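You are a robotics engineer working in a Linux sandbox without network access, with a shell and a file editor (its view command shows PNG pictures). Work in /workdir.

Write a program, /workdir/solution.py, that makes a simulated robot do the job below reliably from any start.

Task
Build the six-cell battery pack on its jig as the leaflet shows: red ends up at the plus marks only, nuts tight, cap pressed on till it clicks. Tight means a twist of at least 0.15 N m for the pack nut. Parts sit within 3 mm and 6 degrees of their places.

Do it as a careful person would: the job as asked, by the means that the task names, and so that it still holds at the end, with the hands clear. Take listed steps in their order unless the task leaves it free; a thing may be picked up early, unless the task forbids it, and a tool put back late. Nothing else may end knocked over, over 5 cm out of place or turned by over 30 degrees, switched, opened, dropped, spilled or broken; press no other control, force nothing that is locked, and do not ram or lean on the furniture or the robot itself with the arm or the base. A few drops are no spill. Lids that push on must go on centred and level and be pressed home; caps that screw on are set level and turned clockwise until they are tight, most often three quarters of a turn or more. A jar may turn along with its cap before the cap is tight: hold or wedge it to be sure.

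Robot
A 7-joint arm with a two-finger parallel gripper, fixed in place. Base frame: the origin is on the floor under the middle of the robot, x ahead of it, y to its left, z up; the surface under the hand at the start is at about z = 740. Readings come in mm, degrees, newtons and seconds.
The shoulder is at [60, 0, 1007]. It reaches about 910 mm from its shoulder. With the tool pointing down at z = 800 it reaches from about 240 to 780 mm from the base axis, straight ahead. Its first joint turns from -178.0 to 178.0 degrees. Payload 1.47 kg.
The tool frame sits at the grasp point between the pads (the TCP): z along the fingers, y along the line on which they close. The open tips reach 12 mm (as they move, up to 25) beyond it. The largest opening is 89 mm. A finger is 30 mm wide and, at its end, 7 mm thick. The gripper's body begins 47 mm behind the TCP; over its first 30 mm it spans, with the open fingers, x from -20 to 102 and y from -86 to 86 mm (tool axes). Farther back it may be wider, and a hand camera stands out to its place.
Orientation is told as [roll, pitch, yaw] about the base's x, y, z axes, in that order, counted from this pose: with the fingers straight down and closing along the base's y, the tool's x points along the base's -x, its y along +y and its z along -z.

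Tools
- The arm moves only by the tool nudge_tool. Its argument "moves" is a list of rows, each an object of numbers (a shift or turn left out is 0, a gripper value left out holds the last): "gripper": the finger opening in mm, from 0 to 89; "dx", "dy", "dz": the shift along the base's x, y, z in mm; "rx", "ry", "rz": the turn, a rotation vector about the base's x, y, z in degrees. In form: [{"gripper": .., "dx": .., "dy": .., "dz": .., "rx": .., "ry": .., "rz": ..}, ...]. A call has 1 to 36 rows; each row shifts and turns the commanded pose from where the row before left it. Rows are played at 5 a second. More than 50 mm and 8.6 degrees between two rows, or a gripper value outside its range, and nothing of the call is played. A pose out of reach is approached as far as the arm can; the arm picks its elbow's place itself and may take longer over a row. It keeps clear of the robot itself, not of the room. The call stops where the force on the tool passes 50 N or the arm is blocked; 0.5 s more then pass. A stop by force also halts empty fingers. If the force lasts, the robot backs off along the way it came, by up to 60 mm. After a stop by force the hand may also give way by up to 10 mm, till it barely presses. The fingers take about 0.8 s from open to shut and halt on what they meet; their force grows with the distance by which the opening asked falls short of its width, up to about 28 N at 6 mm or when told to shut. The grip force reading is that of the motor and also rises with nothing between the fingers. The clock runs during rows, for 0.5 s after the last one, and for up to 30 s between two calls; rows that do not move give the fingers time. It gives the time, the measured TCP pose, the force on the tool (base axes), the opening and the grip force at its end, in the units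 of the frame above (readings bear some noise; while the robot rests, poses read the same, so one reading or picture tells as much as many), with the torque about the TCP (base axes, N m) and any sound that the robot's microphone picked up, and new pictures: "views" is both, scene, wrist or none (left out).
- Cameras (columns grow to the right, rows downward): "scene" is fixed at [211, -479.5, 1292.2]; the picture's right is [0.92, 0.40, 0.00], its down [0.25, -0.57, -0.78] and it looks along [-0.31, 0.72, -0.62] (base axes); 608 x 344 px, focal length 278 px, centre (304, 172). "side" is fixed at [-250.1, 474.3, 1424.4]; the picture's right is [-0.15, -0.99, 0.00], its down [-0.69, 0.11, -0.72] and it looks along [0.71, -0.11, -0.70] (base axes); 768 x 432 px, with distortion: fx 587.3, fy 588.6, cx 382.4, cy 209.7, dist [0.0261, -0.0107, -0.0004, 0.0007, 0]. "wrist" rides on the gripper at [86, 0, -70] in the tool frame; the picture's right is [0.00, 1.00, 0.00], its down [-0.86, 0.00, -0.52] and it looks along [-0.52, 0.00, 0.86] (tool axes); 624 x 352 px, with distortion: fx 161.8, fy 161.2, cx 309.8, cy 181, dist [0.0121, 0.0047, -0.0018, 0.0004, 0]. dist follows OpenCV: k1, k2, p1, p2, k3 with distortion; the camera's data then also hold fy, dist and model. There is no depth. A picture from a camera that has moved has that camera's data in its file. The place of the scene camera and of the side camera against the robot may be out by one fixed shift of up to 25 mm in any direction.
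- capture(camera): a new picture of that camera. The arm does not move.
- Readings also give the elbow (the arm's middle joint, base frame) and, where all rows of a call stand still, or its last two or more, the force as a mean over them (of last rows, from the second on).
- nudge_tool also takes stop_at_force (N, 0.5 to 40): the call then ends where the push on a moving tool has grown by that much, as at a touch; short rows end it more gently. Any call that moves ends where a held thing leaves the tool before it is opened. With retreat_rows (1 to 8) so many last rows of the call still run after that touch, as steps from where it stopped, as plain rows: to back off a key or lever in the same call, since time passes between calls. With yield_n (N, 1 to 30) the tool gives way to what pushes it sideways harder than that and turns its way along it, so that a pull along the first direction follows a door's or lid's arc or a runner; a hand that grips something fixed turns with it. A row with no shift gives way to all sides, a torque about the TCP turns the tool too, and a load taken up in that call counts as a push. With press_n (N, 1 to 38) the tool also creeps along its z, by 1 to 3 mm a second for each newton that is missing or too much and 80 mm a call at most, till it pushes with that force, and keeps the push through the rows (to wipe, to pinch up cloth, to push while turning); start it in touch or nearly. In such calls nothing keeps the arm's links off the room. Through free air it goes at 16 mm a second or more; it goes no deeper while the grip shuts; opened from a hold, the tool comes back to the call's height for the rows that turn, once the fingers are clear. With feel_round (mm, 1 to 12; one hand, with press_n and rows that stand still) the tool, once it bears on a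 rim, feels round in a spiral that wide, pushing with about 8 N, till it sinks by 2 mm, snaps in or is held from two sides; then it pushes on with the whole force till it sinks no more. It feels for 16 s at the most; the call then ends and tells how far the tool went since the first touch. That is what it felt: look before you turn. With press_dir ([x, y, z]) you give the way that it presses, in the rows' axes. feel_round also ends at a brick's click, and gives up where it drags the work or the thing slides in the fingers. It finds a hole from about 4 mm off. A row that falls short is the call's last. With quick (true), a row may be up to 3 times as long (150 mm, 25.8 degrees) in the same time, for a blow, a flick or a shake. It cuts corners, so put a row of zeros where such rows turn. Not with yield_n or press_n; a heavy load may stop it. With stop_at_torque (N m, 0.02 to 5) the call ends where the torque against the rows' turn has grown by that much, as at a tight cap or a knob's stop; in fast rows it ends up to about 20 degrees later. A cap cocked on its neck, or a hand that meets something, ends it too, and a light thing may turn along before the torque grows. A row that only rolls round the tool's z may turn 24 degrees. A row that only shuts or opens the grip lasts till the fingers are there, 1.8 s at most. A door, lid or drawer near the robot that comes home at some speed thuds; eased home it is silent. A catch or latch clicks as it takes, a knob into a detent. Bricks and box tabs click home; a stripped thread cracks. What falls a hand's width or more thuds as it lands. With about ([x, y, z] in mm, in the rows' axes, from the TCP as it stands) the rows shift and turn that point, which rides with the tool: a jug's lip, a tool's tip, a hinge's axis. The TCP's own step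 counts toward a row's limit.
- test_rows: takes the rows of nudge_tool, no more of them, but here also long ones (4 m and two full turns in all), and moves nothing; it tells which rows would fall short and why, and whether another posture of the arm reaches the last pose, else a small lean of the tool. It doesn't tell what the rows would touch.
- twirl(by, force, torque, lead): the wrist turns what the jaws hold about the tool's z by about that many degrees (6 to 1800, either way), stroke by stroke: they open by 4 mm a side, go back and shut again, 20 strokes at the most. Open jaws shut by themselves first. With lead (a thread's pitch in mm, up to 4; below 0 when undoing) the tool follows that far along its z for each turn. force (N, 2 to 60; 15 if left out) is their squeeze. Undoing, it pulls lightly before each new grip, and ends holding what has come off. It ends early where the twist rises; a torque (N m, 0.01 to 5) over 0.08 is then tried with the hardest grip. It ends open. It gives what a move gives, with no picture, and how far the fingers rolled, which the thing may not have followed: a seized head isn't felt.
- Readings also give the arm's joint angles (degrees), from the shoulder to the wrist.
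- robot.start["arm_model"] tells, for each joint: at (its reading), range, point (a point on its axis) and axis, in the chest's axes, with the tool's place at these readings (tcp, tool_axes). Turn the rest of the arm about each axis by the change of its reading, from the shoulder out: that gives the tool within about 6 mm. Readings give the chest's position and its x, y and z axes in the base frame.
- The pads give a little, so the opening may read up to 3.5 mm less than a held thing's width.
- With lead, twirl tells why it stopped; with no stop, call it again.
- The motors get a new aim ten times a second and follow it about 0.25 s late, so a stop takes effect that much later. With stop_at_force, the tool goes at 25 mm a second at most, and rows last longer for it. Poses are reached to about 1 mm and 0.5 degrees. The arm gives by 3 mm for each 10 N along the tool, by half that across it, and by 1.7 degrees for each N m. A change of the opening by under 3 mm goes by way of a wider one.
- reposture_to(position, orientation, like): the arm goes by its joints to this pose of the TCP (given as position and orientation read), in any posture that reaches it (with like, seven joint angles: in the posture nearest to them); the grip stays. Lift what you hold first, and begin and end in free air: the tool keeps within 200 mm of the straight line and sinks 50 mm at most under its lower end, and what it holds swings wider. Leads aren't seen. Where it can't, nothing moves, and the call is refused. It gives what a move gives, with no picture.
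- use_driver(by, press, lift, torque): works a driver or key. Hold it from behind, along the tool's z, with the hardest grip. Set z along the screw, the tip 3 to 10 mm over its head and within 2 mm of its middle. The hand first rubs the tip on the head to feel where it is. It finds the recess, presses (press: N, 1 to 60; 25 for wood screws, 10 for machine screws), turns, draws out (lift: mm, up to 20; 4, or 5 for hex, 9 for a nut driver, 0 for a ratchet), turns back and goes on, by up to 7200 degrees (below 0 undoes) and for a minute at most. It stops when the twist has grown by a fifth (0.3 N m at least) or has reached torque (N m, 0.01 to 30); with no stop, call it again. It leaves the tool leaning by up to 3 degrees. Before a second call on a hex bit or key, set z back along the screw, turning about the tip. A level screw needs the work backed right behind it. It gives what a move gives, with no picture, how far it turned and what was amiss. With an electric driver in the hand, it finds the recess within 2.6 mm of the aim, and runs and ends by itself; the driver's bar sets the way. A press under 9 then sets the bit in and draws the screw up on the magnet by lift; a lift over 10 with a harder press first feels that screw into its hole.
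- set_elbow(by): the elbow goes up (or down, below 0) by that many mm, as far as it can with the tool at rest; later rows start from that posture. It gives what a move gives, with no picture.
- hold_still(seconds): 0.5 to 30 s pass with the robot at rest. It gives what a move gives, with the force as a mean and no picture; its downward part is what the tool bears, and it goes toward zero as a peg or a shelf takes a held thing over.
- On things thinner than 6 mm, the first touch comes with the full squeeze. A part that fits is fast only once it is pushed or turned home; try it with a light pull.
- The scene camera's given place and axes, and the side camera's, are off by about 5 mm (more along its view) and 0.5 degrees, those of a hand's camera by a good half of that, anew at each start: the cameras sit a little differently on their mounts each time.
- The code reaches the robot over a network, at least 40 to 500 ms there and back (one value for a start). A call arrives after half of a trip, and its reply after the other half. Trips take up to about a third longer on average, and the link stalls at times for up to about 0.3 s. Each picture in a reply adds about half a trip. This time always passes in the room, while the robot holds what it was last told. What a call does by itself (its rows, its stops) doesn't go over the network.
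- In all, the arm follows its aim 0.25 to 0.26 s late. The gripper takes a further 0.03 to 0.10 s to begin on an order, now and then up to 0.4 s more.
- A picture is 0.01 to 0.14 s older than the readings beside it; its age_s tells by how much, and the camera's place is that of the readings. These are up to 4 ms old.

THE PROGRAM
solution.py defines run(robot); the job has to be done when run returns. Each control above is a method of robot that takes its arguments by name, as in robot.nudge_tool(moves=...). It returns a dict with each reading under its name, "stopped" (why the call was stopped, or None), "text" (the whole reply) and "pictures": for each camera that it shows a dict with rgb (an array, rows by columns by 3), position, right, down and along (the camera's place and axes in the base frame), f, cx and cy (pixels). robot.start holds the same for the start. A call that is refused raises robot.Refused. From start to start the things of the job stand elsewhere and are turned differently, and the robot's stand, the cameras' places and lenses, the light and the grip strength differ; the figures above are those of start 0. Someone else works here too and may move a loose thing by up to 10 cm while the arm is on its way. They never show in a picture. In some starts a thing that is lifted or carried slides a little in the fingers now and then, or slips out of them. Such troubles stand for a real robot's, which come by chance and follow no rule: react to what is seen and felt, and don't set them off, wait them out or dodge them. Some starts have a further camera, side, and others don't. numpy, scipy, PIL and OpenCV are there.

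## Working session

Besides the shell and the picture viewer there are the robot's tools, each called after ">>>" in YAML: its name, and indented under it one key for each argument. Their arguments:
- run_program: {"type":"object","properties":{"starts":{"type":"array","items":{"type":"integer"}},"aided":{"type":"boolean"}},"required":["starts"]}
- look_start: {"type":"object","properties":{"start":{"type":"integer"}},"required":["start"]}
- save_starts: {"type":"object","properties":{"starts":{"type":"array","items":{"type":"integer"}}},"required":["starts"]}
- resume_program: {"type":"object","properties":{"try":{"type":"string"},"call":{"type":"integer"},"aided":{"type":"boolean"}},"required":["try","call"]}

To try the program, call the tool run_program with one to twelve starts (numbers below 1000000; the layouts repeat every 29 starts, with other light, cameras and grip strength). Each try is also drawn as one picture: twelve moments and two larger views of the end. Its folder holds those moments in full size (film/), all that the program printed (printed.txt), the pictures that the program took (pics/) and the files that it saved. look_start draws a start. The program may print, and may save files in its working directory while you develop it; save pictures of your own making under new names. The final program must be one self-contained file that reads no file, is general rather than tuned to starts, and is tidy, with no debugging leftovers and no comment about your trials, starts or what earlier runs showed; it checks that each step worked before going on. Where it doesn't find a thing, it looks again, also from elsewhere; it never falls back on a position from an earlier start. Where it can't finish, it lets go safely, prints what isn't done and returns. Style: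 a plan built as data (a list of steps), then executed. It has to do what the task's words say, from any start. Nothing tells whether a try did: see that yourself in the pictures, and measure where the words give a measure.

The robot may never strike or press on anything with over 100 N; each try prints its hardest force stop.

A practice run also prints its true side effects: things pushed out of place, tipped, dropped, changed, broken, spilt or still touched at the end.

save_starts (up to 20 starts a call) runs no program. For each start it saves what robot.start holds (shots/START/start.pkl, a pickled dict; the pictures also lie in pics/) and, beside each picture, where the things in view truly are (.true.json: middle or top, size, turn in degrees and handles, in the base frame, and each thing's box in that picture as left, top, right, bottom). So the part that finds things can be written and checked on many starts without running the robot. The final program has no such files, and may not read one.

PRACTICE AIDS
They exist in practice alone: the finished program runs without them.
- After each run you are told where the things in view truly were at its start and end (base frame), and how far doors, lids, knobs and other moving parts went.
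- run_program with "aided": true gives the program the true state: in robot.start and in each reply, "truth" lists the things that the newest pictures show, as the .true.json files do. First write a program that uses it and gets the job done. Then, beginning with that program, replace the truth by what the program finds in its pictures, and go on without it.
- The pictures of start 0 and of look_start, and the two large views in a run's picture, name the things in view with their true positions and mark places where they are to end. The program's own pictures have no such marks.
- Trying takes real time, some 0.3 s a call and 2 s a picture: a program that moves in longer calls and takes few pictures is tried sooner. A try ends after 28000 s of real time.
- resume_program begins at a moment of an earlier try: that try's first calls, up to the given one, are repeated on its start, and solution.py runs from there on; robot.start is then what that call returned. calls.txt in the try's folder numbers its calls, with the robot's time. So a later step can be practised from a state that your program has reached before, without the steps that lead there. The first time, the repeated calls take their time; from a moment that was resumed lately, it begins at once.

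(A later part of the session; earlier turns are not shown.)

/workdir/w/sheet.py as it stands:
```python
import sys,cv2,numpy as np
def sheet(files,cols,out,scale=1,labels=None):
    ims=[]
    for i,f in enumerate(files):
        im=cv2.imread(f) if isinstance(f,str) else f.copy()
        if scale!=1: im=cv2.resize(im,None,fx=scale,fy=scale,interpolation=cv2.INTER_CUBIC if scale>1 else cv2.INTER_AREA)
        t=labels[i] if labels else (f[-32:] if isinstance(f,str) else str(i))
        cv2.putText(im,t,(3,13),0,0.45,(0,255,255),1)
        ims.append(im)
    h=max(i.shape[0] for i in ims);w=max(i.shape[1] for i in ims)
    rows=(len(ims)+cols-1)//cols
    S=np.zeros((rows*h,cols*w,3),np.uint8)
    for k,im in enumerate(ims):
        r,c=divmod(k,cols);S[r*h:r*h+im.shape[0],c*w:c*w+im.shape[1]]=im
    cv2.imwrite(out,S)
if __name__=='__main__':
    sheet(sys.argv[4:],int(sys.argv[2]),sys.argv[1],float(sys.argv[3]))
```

View /workdir/w/a.png

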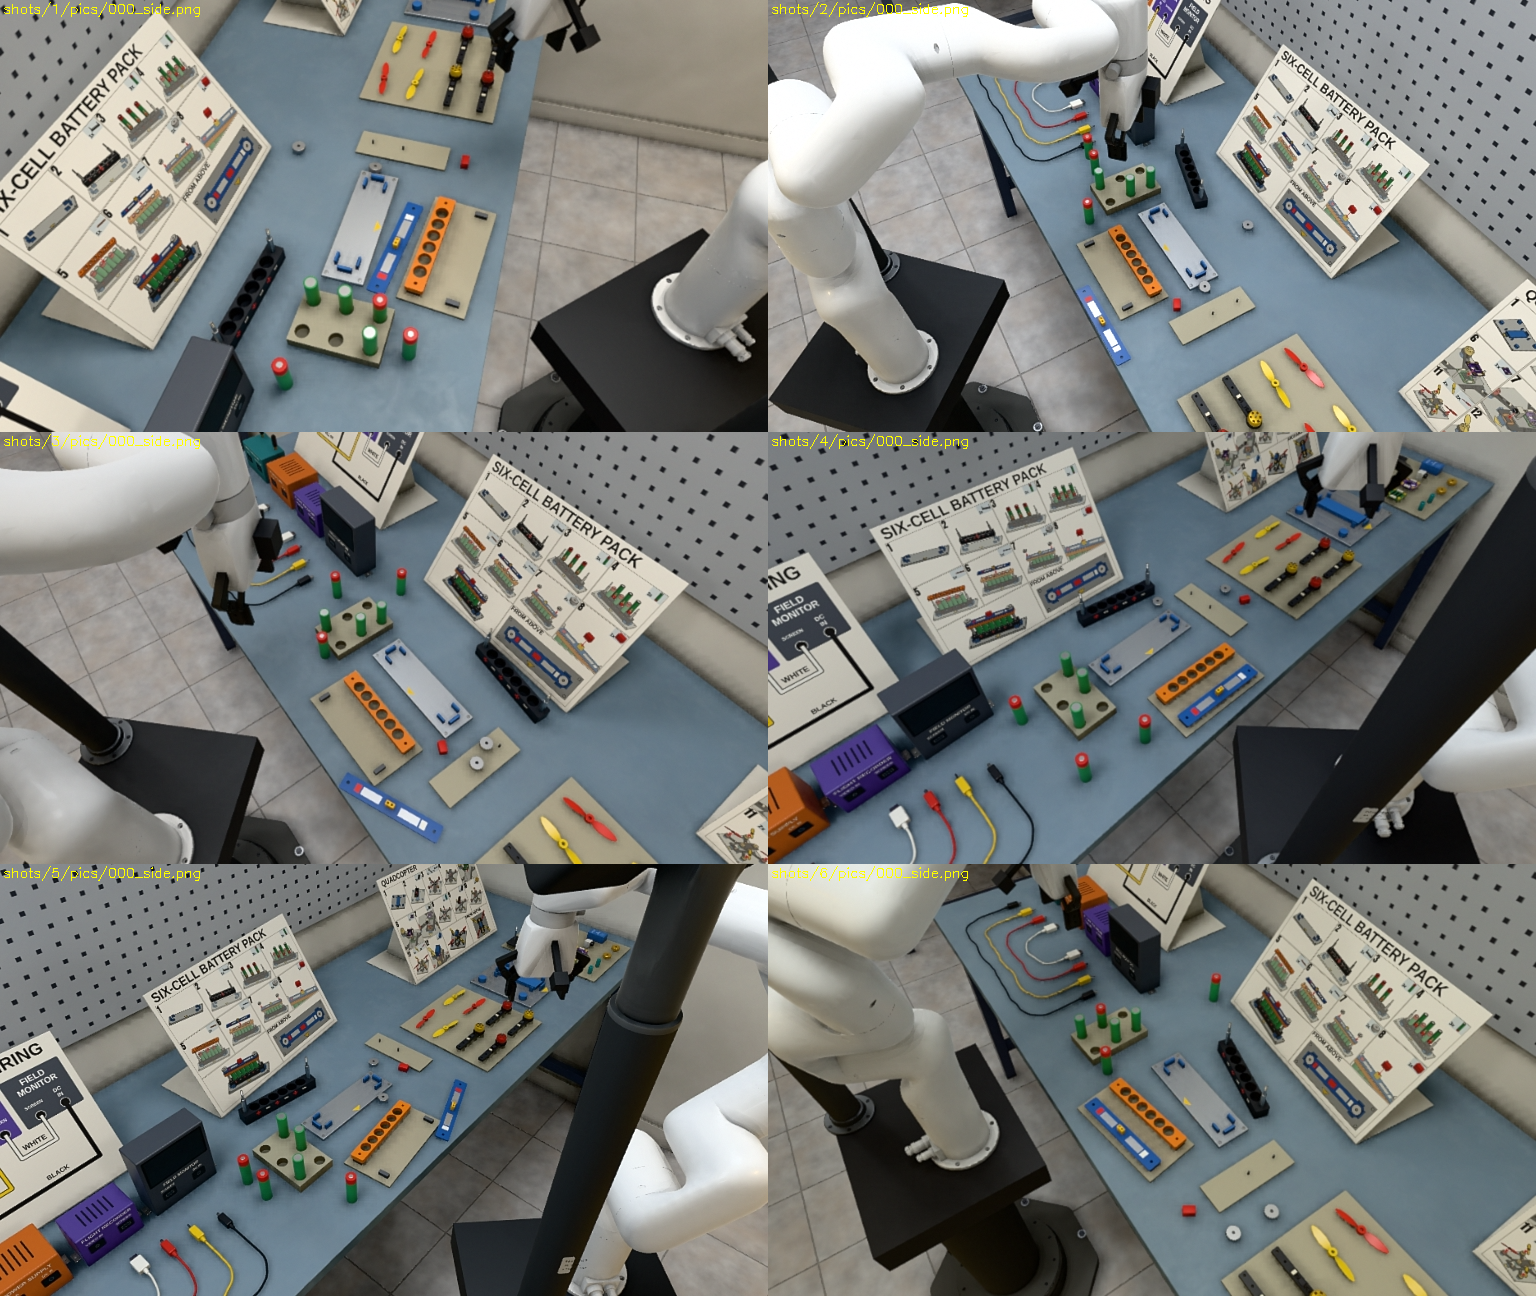

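View /workdir/w/b.png

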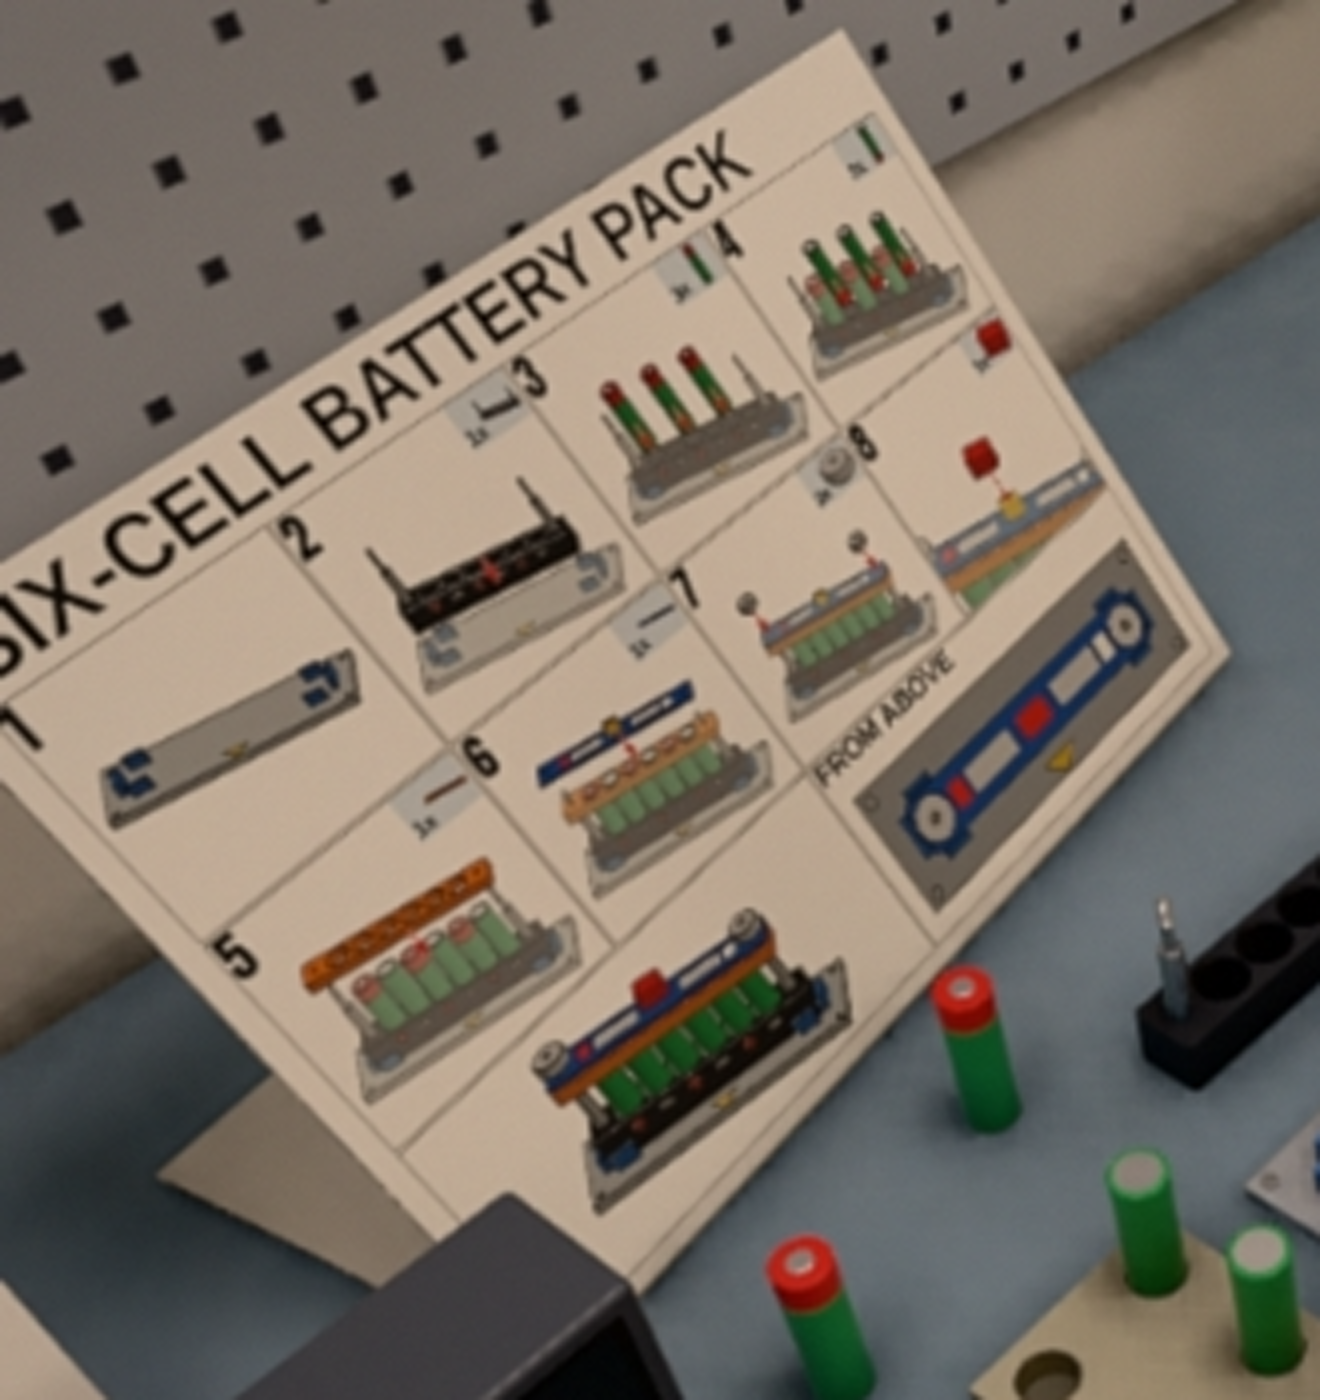

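```bash
cd /workdir; cat > w/truth.py <<'E'
import json,glob,pickle,numpy as np,os
def truth(s):
    T={}
    for f in glob.glob(f'/workdir/shots/{s}/pics/*.true.json'):
        for t in json.load(open(f))['things']:
            T[(t['name'],tuple(t['centre']))]=t
    return list(T.values())
def start(s): return pickle.load(open(f'/workdir/shots/{s}/start.pkl','rb'))
if __name__=='__main__':
  for s in range(29):
    d=start(s)
    print('==',s,d['position'],d['orientation'],d['joint angles'],list(d['pictures']),d['chest position'])
    for t in sorted(truth(s),key=lambda t:t['name']):
        if any(k in t['name'] for k in('motor','propel')):continue
        print('   ',t['name'],[int(x) for x in t['centre']],int(t['yaw']),t['tilt'],'r=%d'%np.hypot(*t['centre'][:2]),end=';')
    print()
E
python3 w/truth.py
```

```text
== 0 [444.0, 130.5, 1006.3] [0.0, 0.0, 0.0] [93.8, -34.5, -61.1, 122.9, -30.5, 77.4, -135.1] ['scene', 'wrist', 'side'] [0.1, -0.1, 1006.9]
    battery cell [136, 498, 780] -45 180 r=516;    battery cell [173, 461, 780] -45 0 r=492;    battery cell [231, 642, 775] -150 0 r=682;    battery cell [209, 498, 780] -45 180 r=540;    battery cell [341, 594, 775] 63 0 r=684;    battery cell [246, 535, 780] -45 180 r=588;    cell holder [413, 462, 783] 134 0 r=619;    cell spacer [254, 302, 760] -47 0 r=394;    connector cap [425, 131, 748] -177 0 r=444;    contact board [209, 259, 763] -47 0 r=332;    nut board [454, 253, 747] -45 0 r=519;    pack nut [423, 276, 747] -124 7 r=505;    pack nut [545, 406, 746] -143 0 r=679;
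== 1 [458.7, 61.9, 980.2] [0.0, 0.0, 0.0] [90.3, -42.5, -65.5, 125.8, -38.9, 78.3, -138.5] ['scene', 'wrist', 'side'] [-0.3, 0.1, 1007.1]
    battery cell [242, 462, 780] -45 180 r=521;    battery cell [279, 426, 780] -45 0 r=509;    battery cell [214, 414, 775] 79 0 r=466;    battery cell [315, 462, 780] -45 180 r=559;    battery cell [263, 588, 775] -39 0 r=644;    battery cell [352, 499, 780] -45 180 r=610;    cell holder [408, 582, 783] -50 0 r=710;    cell spacer [352, 289, 760] -50 0 r=455;    connector cap [476, 136, 748] 138 0 r=495;    contact board [385, 335, 748] -52 0 r=510;    nut board [560, 218, 747] -45 0 r=600;    pack nut [543, 287, 748] 80 16 r=614;    pack nut [658, 385, 746] 113 0 r=762;
== 2 [394.7, 359.9, 1083.4] [0.0, 0.0, 0.0] [45.8, 2.6, 1.4, 94.8, -0.1, 82.6, -132.9] ['scene', 'wrist', 'side'] [0.0, 0.1, 1006.9]
    battery cell [277, 498, 780] -45 180 r=569;    battery cell [281, 410, 775] 67 0 r=497;    battery cell [246, 553, 775] -175 0 r=605;    battery cell [351, 498, 780] -45 180 r=609;    battery cell [213, 599, 775] 27 0 r=635;    battery cell [387, 535, 780] -45 180 r=660;    cell holder [468, 597, 783] 119 0 r=758;    cell spacer [411, 326, 760] -45 0 r=524;    cell stand [332, 516, 750] -45 0 r=613;    connector cap [523, 252, 748] -75 0 r=580;    contact board [391, 176, 748] -45 0 r=428;    nut board [595, 253, 747] -45 0 r=646;    pack nut [566, 308, 748] 102 17 r=644;    pack nut [624, 488, 746] 132 0 r=792;    pack parts board [389, 304, 747] -45 0 r=493;
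== 3 [197.0, 308.3, 1049.3] [0.0, 0.0, 0.0] [64.6, -27.7, 1.1, 129.6, 0.5, 78.1, -114.5] ['scene', 'wrist', 'side'] [0.2, -0.2, 1007.0]
    battery cell [242, 462, 780] -45 180 r=521;    battery cell [248, 409, 775] 10 0 r=478;    battery cell [242, 570, 775] 177 0 r=619;    battery cell [315, 462, 780] -45 180 r=559;    battery cell [382, 600, 775] 161 0 r=711;    battery cell [352, 499, 780] -45 180 r=610;    black plug [159, 598, 747] -45 90 r=618;    cell holder [622, 397, 783] -51 0 r=737;    cell spacer [375, 291, 760] -45 0 r=474;    cell stand [297, 481, 750] -45 0 r=565;    connector cap [500, 241, 748] 107 0 r=555;    contact board [420, 128, 748] -21 0 r=439;    pack nut [560, 218, 752] -45 0 r=600;    pack nut [576, 257, 752] 134 0 r=630;    pack parts board [354, 269, 747] -45 0 r=444;
== 4 [395.9, 71.5, 1049.4] [0.0, 0.0, -0.1] [83.7, -49.0, -48.3, 126.1, -34.3, 91.1, -133.4] ['scene', 'wrist', 'side'] [0.1, 0.1, 1007.0]
    battery cell [147, 500, 780] -46 180 r=521;    battery cell [130, 382, 775] 69 0 r=403;    battery cell [55, 480, 775] 49 0 r=483;    battery cell [220, 500, 780] -46 180 r=546;    battery cell [160, 610, 775] -93 0 r=630;    battery cell [257, 536, 780] -46 180 r=594;    cell holder [457, 459, 783] -54 0 r=647;    cell spacer [268, 289, 760] -48 0 r=394;    connector cap [480, 176, 748] -73 0 r=511;    contact board [221, 247, 763] -48 0 r=331;    nut board [454, 253, 747] -45 0 r=519;    pack nut [511, 217, 746] -116 0 r=555;    pack nut [466, 369, 746] 56 0 r=594;
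== 5 [461.6, 34.2, 1040.5] [0.0, 0.0, -0.1] [88.3, -43.8, -60.6, 117.5, -37.1, 88.2, -142.3] ['scene', 'wrist', 'side'] [0.1, 0.1, 1007.0]
    battery cell [277, 498, 780] -45 180 r=569;    battery cell [230, 400, 775] -40 0 r=461;    battery cell [287, 602, 775] 176 0 r=666;    battery cell [351, 498, 780] -45 180 r=609;    battery cell [248, 562, 775] 141 0 r=614;    battery cell [387, 535, 780] -45 180 r=660;    cell holder [505, 554, 783] -53 0 r=749;    cell spacer [386, 331, 760] -37 0 r=508;    connector cap [595, 265, 747] -115 90 r=651;    contact board [453, 170, 752] 157 13 r=483;    pack nut [493, 321, 746] 168 0 r=588;    pack nut [616, 335, 746] 117 0 r=701;
== 6 [393.1, 185.9, 1001.1] [0.0, 0.0, 0.0] [66.1, -21.9, -32.3, 129.4, -12.3, 69.8, -140.0] ['scene', 'wrist', 'side'] [-0.0, 0.0, 1006.7]

== 7 [457.8, 92.7, 1048.6] [0.0, 0.0, 0.0] [90.6, -35.3, -59.5, 116.1, -30.0, 84.5, -140.4] ['scene', 'wrist', 'side'] [-0.1, -0.1, 1006.9]
    battery cell [275, 404, 780] -40 180 r=488;    battery cell [388, 357, 775] -105 0 r=527;    battery cell [265, 479, 775] -1 0 r=547;    battery cell [348, 411, 780] -40 180 r=538;    battery cell [432, 548, 775] -25 0 r=697;    battery cell [382, 451, 780] -40 180 r=591;    cell holder [503, 440, 783] -52 0 r=668;    cell spacer [402, 244, 760] -41 0 r=470;    connector cap [580, 81, 748] 72 0 r=585;    contact board [361, 197, 763] -41 0 r=411;    nut board [595, 182, 747] -45 0 r=622;    pack nut [697, 291, 746] 18 0 r=755;    pack nut [635, 297, 746] 63 0 r=701;    pack parts board [382, 220, 747] -41 0 r=440;
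== 8 [292.2, 298.4, 1037.4] [0.0, 0.0, 0.0] [51.4, -19.5, 0.6, 125.0, 0.2, 74.5, -128.1] ['scene', 'wrist', 'side'] [-0.1, -0.1, 1007.0]
    battery cell [132, 521, 780] -41 180 r=537;    battery cell [171, 487, 780] -41 0 r=516;    battery cell [163, 668, 775] -59 0 r=687;    battery cell [205, 526, 780] -41 180 r=564;    battery cell [368, 759, 775] -139 0 r=843;    battery cell [239, 565, 780] -41 180 r=613;    cell holder [498, 592, 783] 134 0 r=773;    cell spacer [313, 381, 760] -44 0 r=493;    cell stand [186, 543, 750] -41 0 r=573;    connector cap [485, 195, 748] 173 0 r=522;    contact board [241, 353, 760] 143 4 r=427;    nut board [525, 324, 747] -45 0 r=616;    pack nut [403, 386, 746] -153 0 r=558;    pack nut [555, 432, 746] 86 0 r=703;    pack parts board [292, 359, 747] -44 0 r=462;
== 9 [325.9, -306.7, 1041.4] [0.0, 0.0, 0.1] [-49.2, -14.2, 0.1, 119.5, 0.0, 74.7, 130.9] ['scene', 'wrist', 'side'] [-0.1, -0.1, 1007.1]
    battery cell [369, 159, 780] -101 180 r=401;    battery cell [359, 108, 780] -101 0 r=374;    battery cell [438, 255, 775] 85 0 r=506;    battery cell [410, 98, 780] -101 180 r=421;    battery cell [659, 155, 775] 75 0 r=676;    battery cell [461, 88, 780] -101 180 r=469;    cell holder [544, -29, 783] 80 0 r=544;    cell spacer [303, -78, 760] -86 0 r=312;    connector cap [279, -280, 748] 179 0 r=395;    contact board [238, 54, 759] 100 6 r=244;    nut board [400, -242, 747] -90 0 r=467;    pack nut [423, -284, 746] 34 0 r=509;    pack nut [429, -197, 746] 86 0 r=472;
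== 10 [480.2, -204.3, 999.3] [0.0, 0.0, 0.0] [-25.1, -1.6, -0.9, 113.4, 0.0, 68.2, 154.0] ['scene', 'wrist', 'side'] [0.0, -0.2, 1007.2]
    battery cell [420, 48, 780] -95 180 r=422;    battery cell [232, 30, 775] 13 0 r=233;    battery cell [348, 147, 775] 176 0 r=377;    battery cell [468, -8, 780] -95 180 r=468;    battery cell [406, 102, 775] 94 0 r=418;    battery cell [519, -12, 780] -95 180 r=519;    battery pack leaflet [713, -281, 873] -76 0 r=766;    cell holder [531, -146, 783] -93 0 r=550;    cell spacer [303, -157, 760] -98 0 r=341;    cell stand [470, 18, 750] -95 0 r=470;    connector cap [362, -292, 748] -115 0 r=465;    contact board [210, -101, 752] 82 13 r=233;    nut board [400, -342, 747] -90 0 r=526;    pack nut [373, -232, 746] 44 0 r=439;    pack nut [483, -272, 746] 81 0 r=554;    pack parts board [273, -153, 747] -98 0 r=312;
== 11 [450.9, -286.4, 991.5] [0.0, 0.0, 0.0] [-58.0, 2.1, 22.1, 110.6, -0.8, 67.5, 144.4] ['scene', 'wrist', 'side'] [-0.0, 0.0, 1007.1]
    battery cell [379, 159, 780] -71 180 r=411;    battery cell [323, 117, 775] 139 0 r=343;    battery cell [428, 175, 780] -71 0 r=462;    battery cell [445, 126, 780] -71 180 r=462;    battery cell [477, 192, 780] -71 0 r=514;    battery cell [494, 143, 780] -71 180 r=514;    cell holder [569, 3, 783] 85 0 r=569;    cell spacer [298, -85, 760] -87 0 r=309;    connector cap [360, -168, 748] -100 0 r=397;    contact board [230, -22, 762] 91 5 r=231;    nut board [400, -242, 747] -90 0 r=467;    pack nut [496, -59, 746] 112 0 r=499;    pack nut [426, -86, 754] -48 0 r=434;
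== 12 [391.6, 318.1, 1008.0] [0.0, 0.0, 0.0] [42.6, -3.3, 1.1, 113.9, 0.1, 69.4, -136.2] ['scene', 'wrist', 'side'] [0.1, -0.0, 1006.9]

== 13 [281.1, -378.4, 1059.6] [0.0, 0.0, 0.1] [-59.3, -8.0, -0.4, 110.5, -0.1, 77.5, 120.3] ['scene', 'wrist', 'side'] [-0.0, -0.1, 1006.8]

== 14 [116.3, 350.1, 1083.5] [0.0, 0.0, 0.0] [79.7, -23.9, 0.9, 121.0, 0.4, 82.9, -99.5] ['scene', 'wrist', 'side'] [-0.0, 0.0, 1007.0]
    battery cell [170, 534, 780] -43 180 r=560;    battery cell [127, 473, 775] -87 0 r=489;    battery cell [71, 520, 775] -116 0 r=524;    battery cell [244, 536, 780] -43 180 r=588;    battery cell [279, 720, 775] -28 0 r=772;    battery cell [279, 574, 780] -43 180 r=638;    cell holder [428, 518, 783] -41 0 r=671;    cell spacer [309, 360, 760] -48 0 r=474;    cell stand [225, 554, 750] -43 0 r=597;    connector cap [427, 288, 748] -105 0 r=515;    contact board [263, 319, 763] -48 0 r=413;    pack nut [341, 404, 752] 59 90 r=528;    pack nut [546, 449, 746] -36 0 r=706;    pack parts board [286, 339, 747] -48 0 r=443;
== 15 [311.5, 268.3, 1024.2] [0.0, 0.0, 0.0] [45.9, -21.4, 0.8, 128.7, 0.3, 72.7, -133.4] ['scene', 'wrist', 'side'] [-0.1, -0.0, 1006.8]
    battery cell [218, 433, 780] -50 180 r=484;    battery cell [195, 338, 775] -48 0 r=390;    battery cell [161, 477, 775] 80 0 r=503;    battery cell [292, 427, 780] -50 180 r=517;    battery cell [333, 548, 775] -17 0 r=641;    battery cell [331, 461, 780] -50 180 r=567;    cell holder [480, 433, 783] 136 0 r=646;    cell spacer [375, 291, 760] -45 0 r=474;    cell stand [275, 447, 750] -50 0 r=524;    connector cap [444, 144, 748] -82 0 r=466;    contact board [332, 247, 763] -45 0 r=413;    nut board [560, 218, 747] -45 0 r=600;    pack nut [494, 258, 748] -54 17 r=557;    pack nut [549, 292, 748] -81 16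 r=621;    pack parts board [354, 269, 747] -45 0 r=444;
== 16 [433.8, -229.3, 1010.9] [0.0, 0.0, 0.0] [-38.9, -7.5, 7.0, 117.8, 1.0, 69.6, 147.7] ['scene', 'wrist', 'side'] [0.1, -0.0, 1007.1]
    battery cell [386, 141, 780] -109 180 r=410;    battery cell [369, 92, 780] -109 0 r=380;    battery cell [435, 124, 780] -109 0 r=452;    battery cell [418, 75, 780] -109 180 r=424;    battery cell [605, 99, 775] 22 0 r=613;    battery cell [467, 58, 780] -109 180 r=470;    cell holder [582, -68, 783] 69 0 r=585;    cell spacer [361, -133, 760] -94 0 r=384;    connector cap [331, -341, 748] -113 0 r=475;    contact board [306, -177, 761] -97 4 r=353;    nut board [450, -292, 747] -90 0 r=536;    pack nut [503, -348, 746] 154 0 r=611;    pack nut [615, -277, 746] -25 0 r=674;    pack parts board [330, -131, 747] -94 0 r=355;
== 17 [62.6, 362.7, 1063.8] [0.0, 0.0, 0.0] [88.7, -22.6, 0.7, 123.3, 0.3, 79.4, -90.7] ['scene', 'wrist', 'side'] [-0.2, 0.0, 1007.1]
    battery cell [313, 462, 780] -45 180 r=558;    battery cell [295, 331, 775] -52 0 r=443;    battery cell [415, 604, 775] 38 0 r=732;    battery cell [386, 462, 780] -45 180 r=602;    battery cell [468, 556, 775] 135 0 r=726;    battery cell [423, 499, 780] -45 180 r=654;    black plug [230, 598, 747] -45 90 r=640;    cell holder [562, 479, 783] -40 0 r=738;    cell spacer [456, 290, 760] -44 0 r=540;    connector cap [574, 101, 748] -139 0 r=582;    contact board [456, 207, 762] 132 4 r=500;    pack nut [656, 326, 746] -133 0 r=732;    pack nut [774, 399, 746] 120 0 r=870;    yellow plug [208, 647, 747] -45 90 r=679;
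== 18 [411.9, 182.8, 1008.8] [0.0, 0.0, 0.0] [73.4, -20.9, -40.2, 125.6, -14.1, 71.2, -140.3] ['scene', 'wrist', 'side'] [-0.1, 0.0, 1007.0]
    battery cell [251, 606, 780] -61 180 r=655;    battery cell [197, 565, 775] -14 0 r=598;    battery cell [170, 470, 775] 94 0 r=499;    battery cell [321, 585, 780] -61 180 r=667;    battery cell [104, 642, 775] 152 0 r=650;    battery cell [367, 610, 780] -61 180 r=711;    cell holder [507, 549, 783] 124 0 r=747;    cell spacer [330, 375, 760] -48 0 r=499;    connector cap [484, 279, 754] 87 0 r=558;    contact board [284, 333, 763] -48 0 r=437;    nut board [537, 341, 747] -36 0 r=636;    pack nut [441, 381, 748] 4 18 r=582;    pack nut [645, 416, 746] -78 0 r=767;    pack parts board [307, 354, 747] -48 0 r=468;
== 19 [469.8, 48.9, 1036.8] [0.0, 0.0, 0.0] [88.2, -38.3, -62.2, 116.8, -33.4, 84.5, -144.3] ['scene', 'wrist', 'side'] [0.0, 0.2, 1007.0]
    battery cell [372, 150, 780] -90 180 r=401;    battery cell [375, 41, 775] -34 0 r=377;    battery cell [321, 160, 775] -28 0 r=358;    battery cell [423, 98, 780] -90 180 r=434;    battery cell [476, 150, 780] -90 0 r=499;    battery cell [475, 98, 780] -90 180 r=485;    battery pack leaflet [696, 50, 873] -93 0 r=697;    black plug [385, 310, 747] -90 90 r=494;    cell holder [538, -56, 783] -78 0 r=540;    cell spacer [301, -78, 760] -91 0 r=310;    cell stand [423, 124, 750] -90 0 r=440;    connector cap [226, -270, 748] 81 0 r=352;    contact board [201, -39, 751] 89 12 r=204;    pack nut [379, -148, 748] 124 14 r=406;    pack nut [466, -121, 751] -75 49 r=481;    pack parts board [270, -78, 747] -91 0 r=281;
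== 20 [460.6, 44.3, 1020.4] [0.0, 0.0, -0.1] [90.0, -45.0, -62.2, 120.3, -38.8, 85.9, -139.9] ['scene', 'wrist', 'side'] [-0.1, -0.0, 1007.1]
    battery cell [301, 520, 780] -62 180 r=600;    battery cell [326, 474, 780] -62 0 r=575;    battery cell [357, 585, 775] -89 0 r=685;    battery cell [372, 499, 780] -62 180 r=622;    battery cell [500, 611, 775] -116 0 r=789;    battery cell [417, 524, 780] -62 180 r=669;    cell holder [581, 468, 783] -59 0 r=746;    cell spacer [462, 278, 760] -51 0 r=539;    connector cap [508, 121, 748] 168 0 r=522;    contact board [322, 367, 757] 124 5 r=488;    nut board [631, 218, 747] -45 0 r=667;    pack nut [736, 235, 746] -34 0 r=772;    pack nut [512, 396, 754] -97 0 r=647;    pack parts board [437, 259, 747] -51 0 r=507;
== 21 [248.4, 258.3, 1056.9] [0.0, 0.0, 0.0] [53.6, -31.2, 0.2, 130.9, 0.1, 80.3, -126.2] ['scene', 'wrist', 'side'] [0.0, 0.0, 1007.1]
    battery cell [321, 461, 780] -44 180 r=561;    battery cell [337, 346, 775] 133 0 r=482;    battery cell [274, 513, 775] -147 0 r=581;    battery cell [395, 462, 780] -44 180 r=607;    battery cell [323, 568, 775] 153 0 r=653;    battery cell [431, 500, 780] -44 180 r=660;    cell holder [510, 509, 783] -49 0 r=720;    cell spacer [454, 273, 760] -48 0 r=529;    cell stand [376, 480, 750] -44 0 r=609;    connector cap [565, 100, 748] 98 0 r=573;    contact board [420, 178, 755] 135 33 r=456;    pack nut [575, 238, 746] 57 0 r=622;    pack nut [685, 340, 746] -9 0 r=764;    pack parts board [432, 252, 747] -48 0 r=500;
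== 22 [90.1, 473.5, 1025.6] [0.0, 0.0, 0.0] [86.2, -0.8, 0.1, 108.2, 0.0, 72.6, -93.6] ['scene', 'wrist', 'side'] [-0.1, -0.0, 1006.9]
    battery cell [206, 569, 780] -45 180 r=605;    battery cell [179, 434, 775] -72 0 r=469;    battery cell [175, 505, 775] 171 0 r=534;    battery cell [280, 569, 780] -45 180 r=634;    battery cell [380, 700, 775] -108 0 r=796;    battery cell [317, 605, 780] -45 180 r=683;    black plug [124, 704, 747] -45 90 r=714;    cell holder [455, 600, 783] -63 0 r=753;    cell spacer [327, 383, 760] -39 0 r=503;    cell stand [262, 587, 750] -45 0 r=642;    connector cap [433, 252, 748] 19 0 r=500;    contact board [386, 421, 748] -43 0 r=571;    pack nut [617, 346, 749] -12 30 r=707;    pack nut [609, 410, 752] -106 0 r=734;    pack parts board [308, 359, 747] -39 0 r=473;    yellow plug [102, 753, 747] -45 90 r=759;
== 23 [404.4, 349.1, 1043.6] [0.0, 0.0, 0.0] [43.9, 2.1, 1.5, 101.9, -0.1, 76.0, -134.6] ['scene', 'wrist', 'side'] [-0.0, 0.0, 1007.0]
    battery cell [202, 496, 780] -50 180 r=535;    battery cell [142, 383, 775] -47 0 r=408;    battery cell [376, 574, 775] -13 0 r=686;    battery cell [275, 490, 780] -50 180 r=561;    battery cell [165, 577, 775] -4 0 r=600;    battery cell [315, 523, 780] -50 180 r=610;    battery pack leaflet [569, 686, 873] -44 0 r=891;    cell holder [474, 461, 783] 138 0 r=661;    cell spacer [338, 325, 760] -41 0 r=468;    cell stand [259, 510, 750] -50 0 r=571;    connector cap [567, 211, 748] 1 0 r=604;    contact board [263, 298, 761] 130 4 r=397;    nut board [525, 253, 747] -45 0 r=582;    pack nut [491, 307, 750] 22 47 r=579;    pack nut [661, 375, 746] -59 0 r=759;    pack parts board [318, 301, 747] -41 0 r=437;
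== 24 [200.1, 475.4, 1003.9] [0.0, 0.0, 0.0] [73.2, 3.7, 0.4, 106.5, 0.0, 69.8, -106.4] ['scene', 'wrist', 'side'] [0.1, -0.0, 1007.0]
    battery cell [369, 419, 780] -52 180 r=558;    battery cell [280, 345, 775] 38 0 r=444;    battery cell [306, 393, 775] 5 0 r=498;    battery cell [442, 410, 780] -52 180 r=602;    battery cell [239, 421, 775] 139 0 r=484;    battery cell [483, 442, 780] -52 180 r=654;    black plug [195, 492, 747] -45 90 r=529;    cell holder [582, 312, 783] 113 0 r=660;    cell spacer [409, 148, 760] -44 0 r=434;    connector cap [574, 54, 754] -56 0 r=576;    contact board [549, -20, 748] -143 0 r=549;    pack nut [622, 87, 752] -56 0 r=628;    pack nut [704, 193, 746] 107 0 r=729;    red plug [145, 584, 747] -45 90 r=601;    white plug [117, 626, 746] -45 90 r=636;    yellow plug [173, 541, 747] -45 90 r=567;
== 25 [138.0, 375.2, 1053.9] [0.0, 0.0, 0.0] [78.7, -18.6, -0.3, 121.5, -0.1, 77.1, -101.6] ['scene', 'wrist', 'side'] [0.2, -0.1, 1007.2]
    battery cell [268, 411, 780] -48 180 r=490;    battery cell [181, 368, 775] 173 0 r=410;    battery cell [270, 516, 775] 18 0 r=582;    battery cell [342, 407, 780] -48 180 r=531;    battery cell [425, 562, 775] -123 0 r=704;    battery cell [380, 442, 780] -48 180 r=582;    black plug [195, 562, 747] -45 90 r=594;    cell holder [520, 469, 783] 149 0 r=700;    cell spacer [399, 245, 760] -49 0 r=468;    cell stand [324, 426, 750] -48 0 r=535;    connector cap [618, 115, 754] 128 0 r=628;    contact board [352, 204, 763] -49 0 r=406;    pack nut [558, 189, 746] 149 0 r=589;    pack nut [517, 291, 754] 60 0 r=593;    red plug [145, 654, 747] -45 90 r=669;    yellow plug [173, 611, 747] -45 90 r=635;
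== 26 [205.9, 403.1, 1047.1] [0.0, 0.0, 0.0] [69.7, -9.8, 0.4, 114.4, 0.1, 75.5, -109.9] ['scene', 'wrist', 'side'] [-0.2, 0.1, 1007.0]

== 27 [393.9, 347.5, 1079.9] [0.0, 0.0, 0.0] [45.9, 0.6, 0.2, 97.7, 0.0, 81.7, -133.8] ['scene', 'wrist', 'side'] [0.1, -0.1, 1006.9]

== 28 [421.5, -327.6, 1070.8] [0.0, 0.0, 0.0] [-69.4, 2.0, 27.8, 97.8, -0.9, 80.4, 138.5] ['scene', 'wrist', 'side'] [-0.1, -0.1, 1007.0]
    battery cell [398, 156, 780] -90 180 r=427;    battery cell [398, 104, 780] -90 0 r=411;    battery cell [410, 248, 775] 47 0 r=479;    battery cell [450, 104, 780] -90 180 r=461;    battery cell [555, 139, 775] -85 0 r=572;    battery cell [502, 104, 780] -90 180 r=512;    cell holder [617, 14, 783] -81 0 r=617;    cell spacer [379, -70, 760] -81 0 r=385;    connector cap [325, -273, 748] -92 0 r=424;    contact board [314, 154, 748] 66 0 r=349;    nut board [450, -242, 747] -90 0 r=510;    pack nut [467, -179, 751] 25 52 r=500;    pack nut [380, -308, 746] 69 0 r=489;
```

>>> look_start:
  start: 2

```text
time_s: 0.0
position: [394.7, 359.9, 1083.4]
orientation: [0.0, 0.0, 0.0]
force: [0.4, -0.1, 0.5]
wrist_torque: [-0.02, 0.0, -0.01]
gripper_width: 88.6
grasp_force: 0.0
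joint angles: [45.8, 2.6, 1.4, 94.8, -0.1, 82.6, -132.9]
elbow: [104.2, 50.3, 1296.1]
chest position: [0.0, 0.1, 1006.9]
chest axes: [[1.0, 0.0, 0.0], [0.0, 1.0, 0.0], [0.0, 0.0, 1.0]]
pictures: runs/003_start2/pics/000_scene.png, runs/003_start2/pics/000_wrist.png, runs/003_start2/pics/000_side.png
```

```bash
cd /workdir; python3 w/sheet.py w/a.png 2 1 shots/{7,8,9,10,11,12,13,14}/pics/000_side.png;python3 w/sheet.py w/b.png 2 1 shots/{15,16,17,18,19,20,21,22}/pics/000_side.png;python3 w/sheet.py w/c.png 2 1 shots/{23,24,25,26,27,28,29,58}/pics/000_side.png
```

```text
(no output)
```

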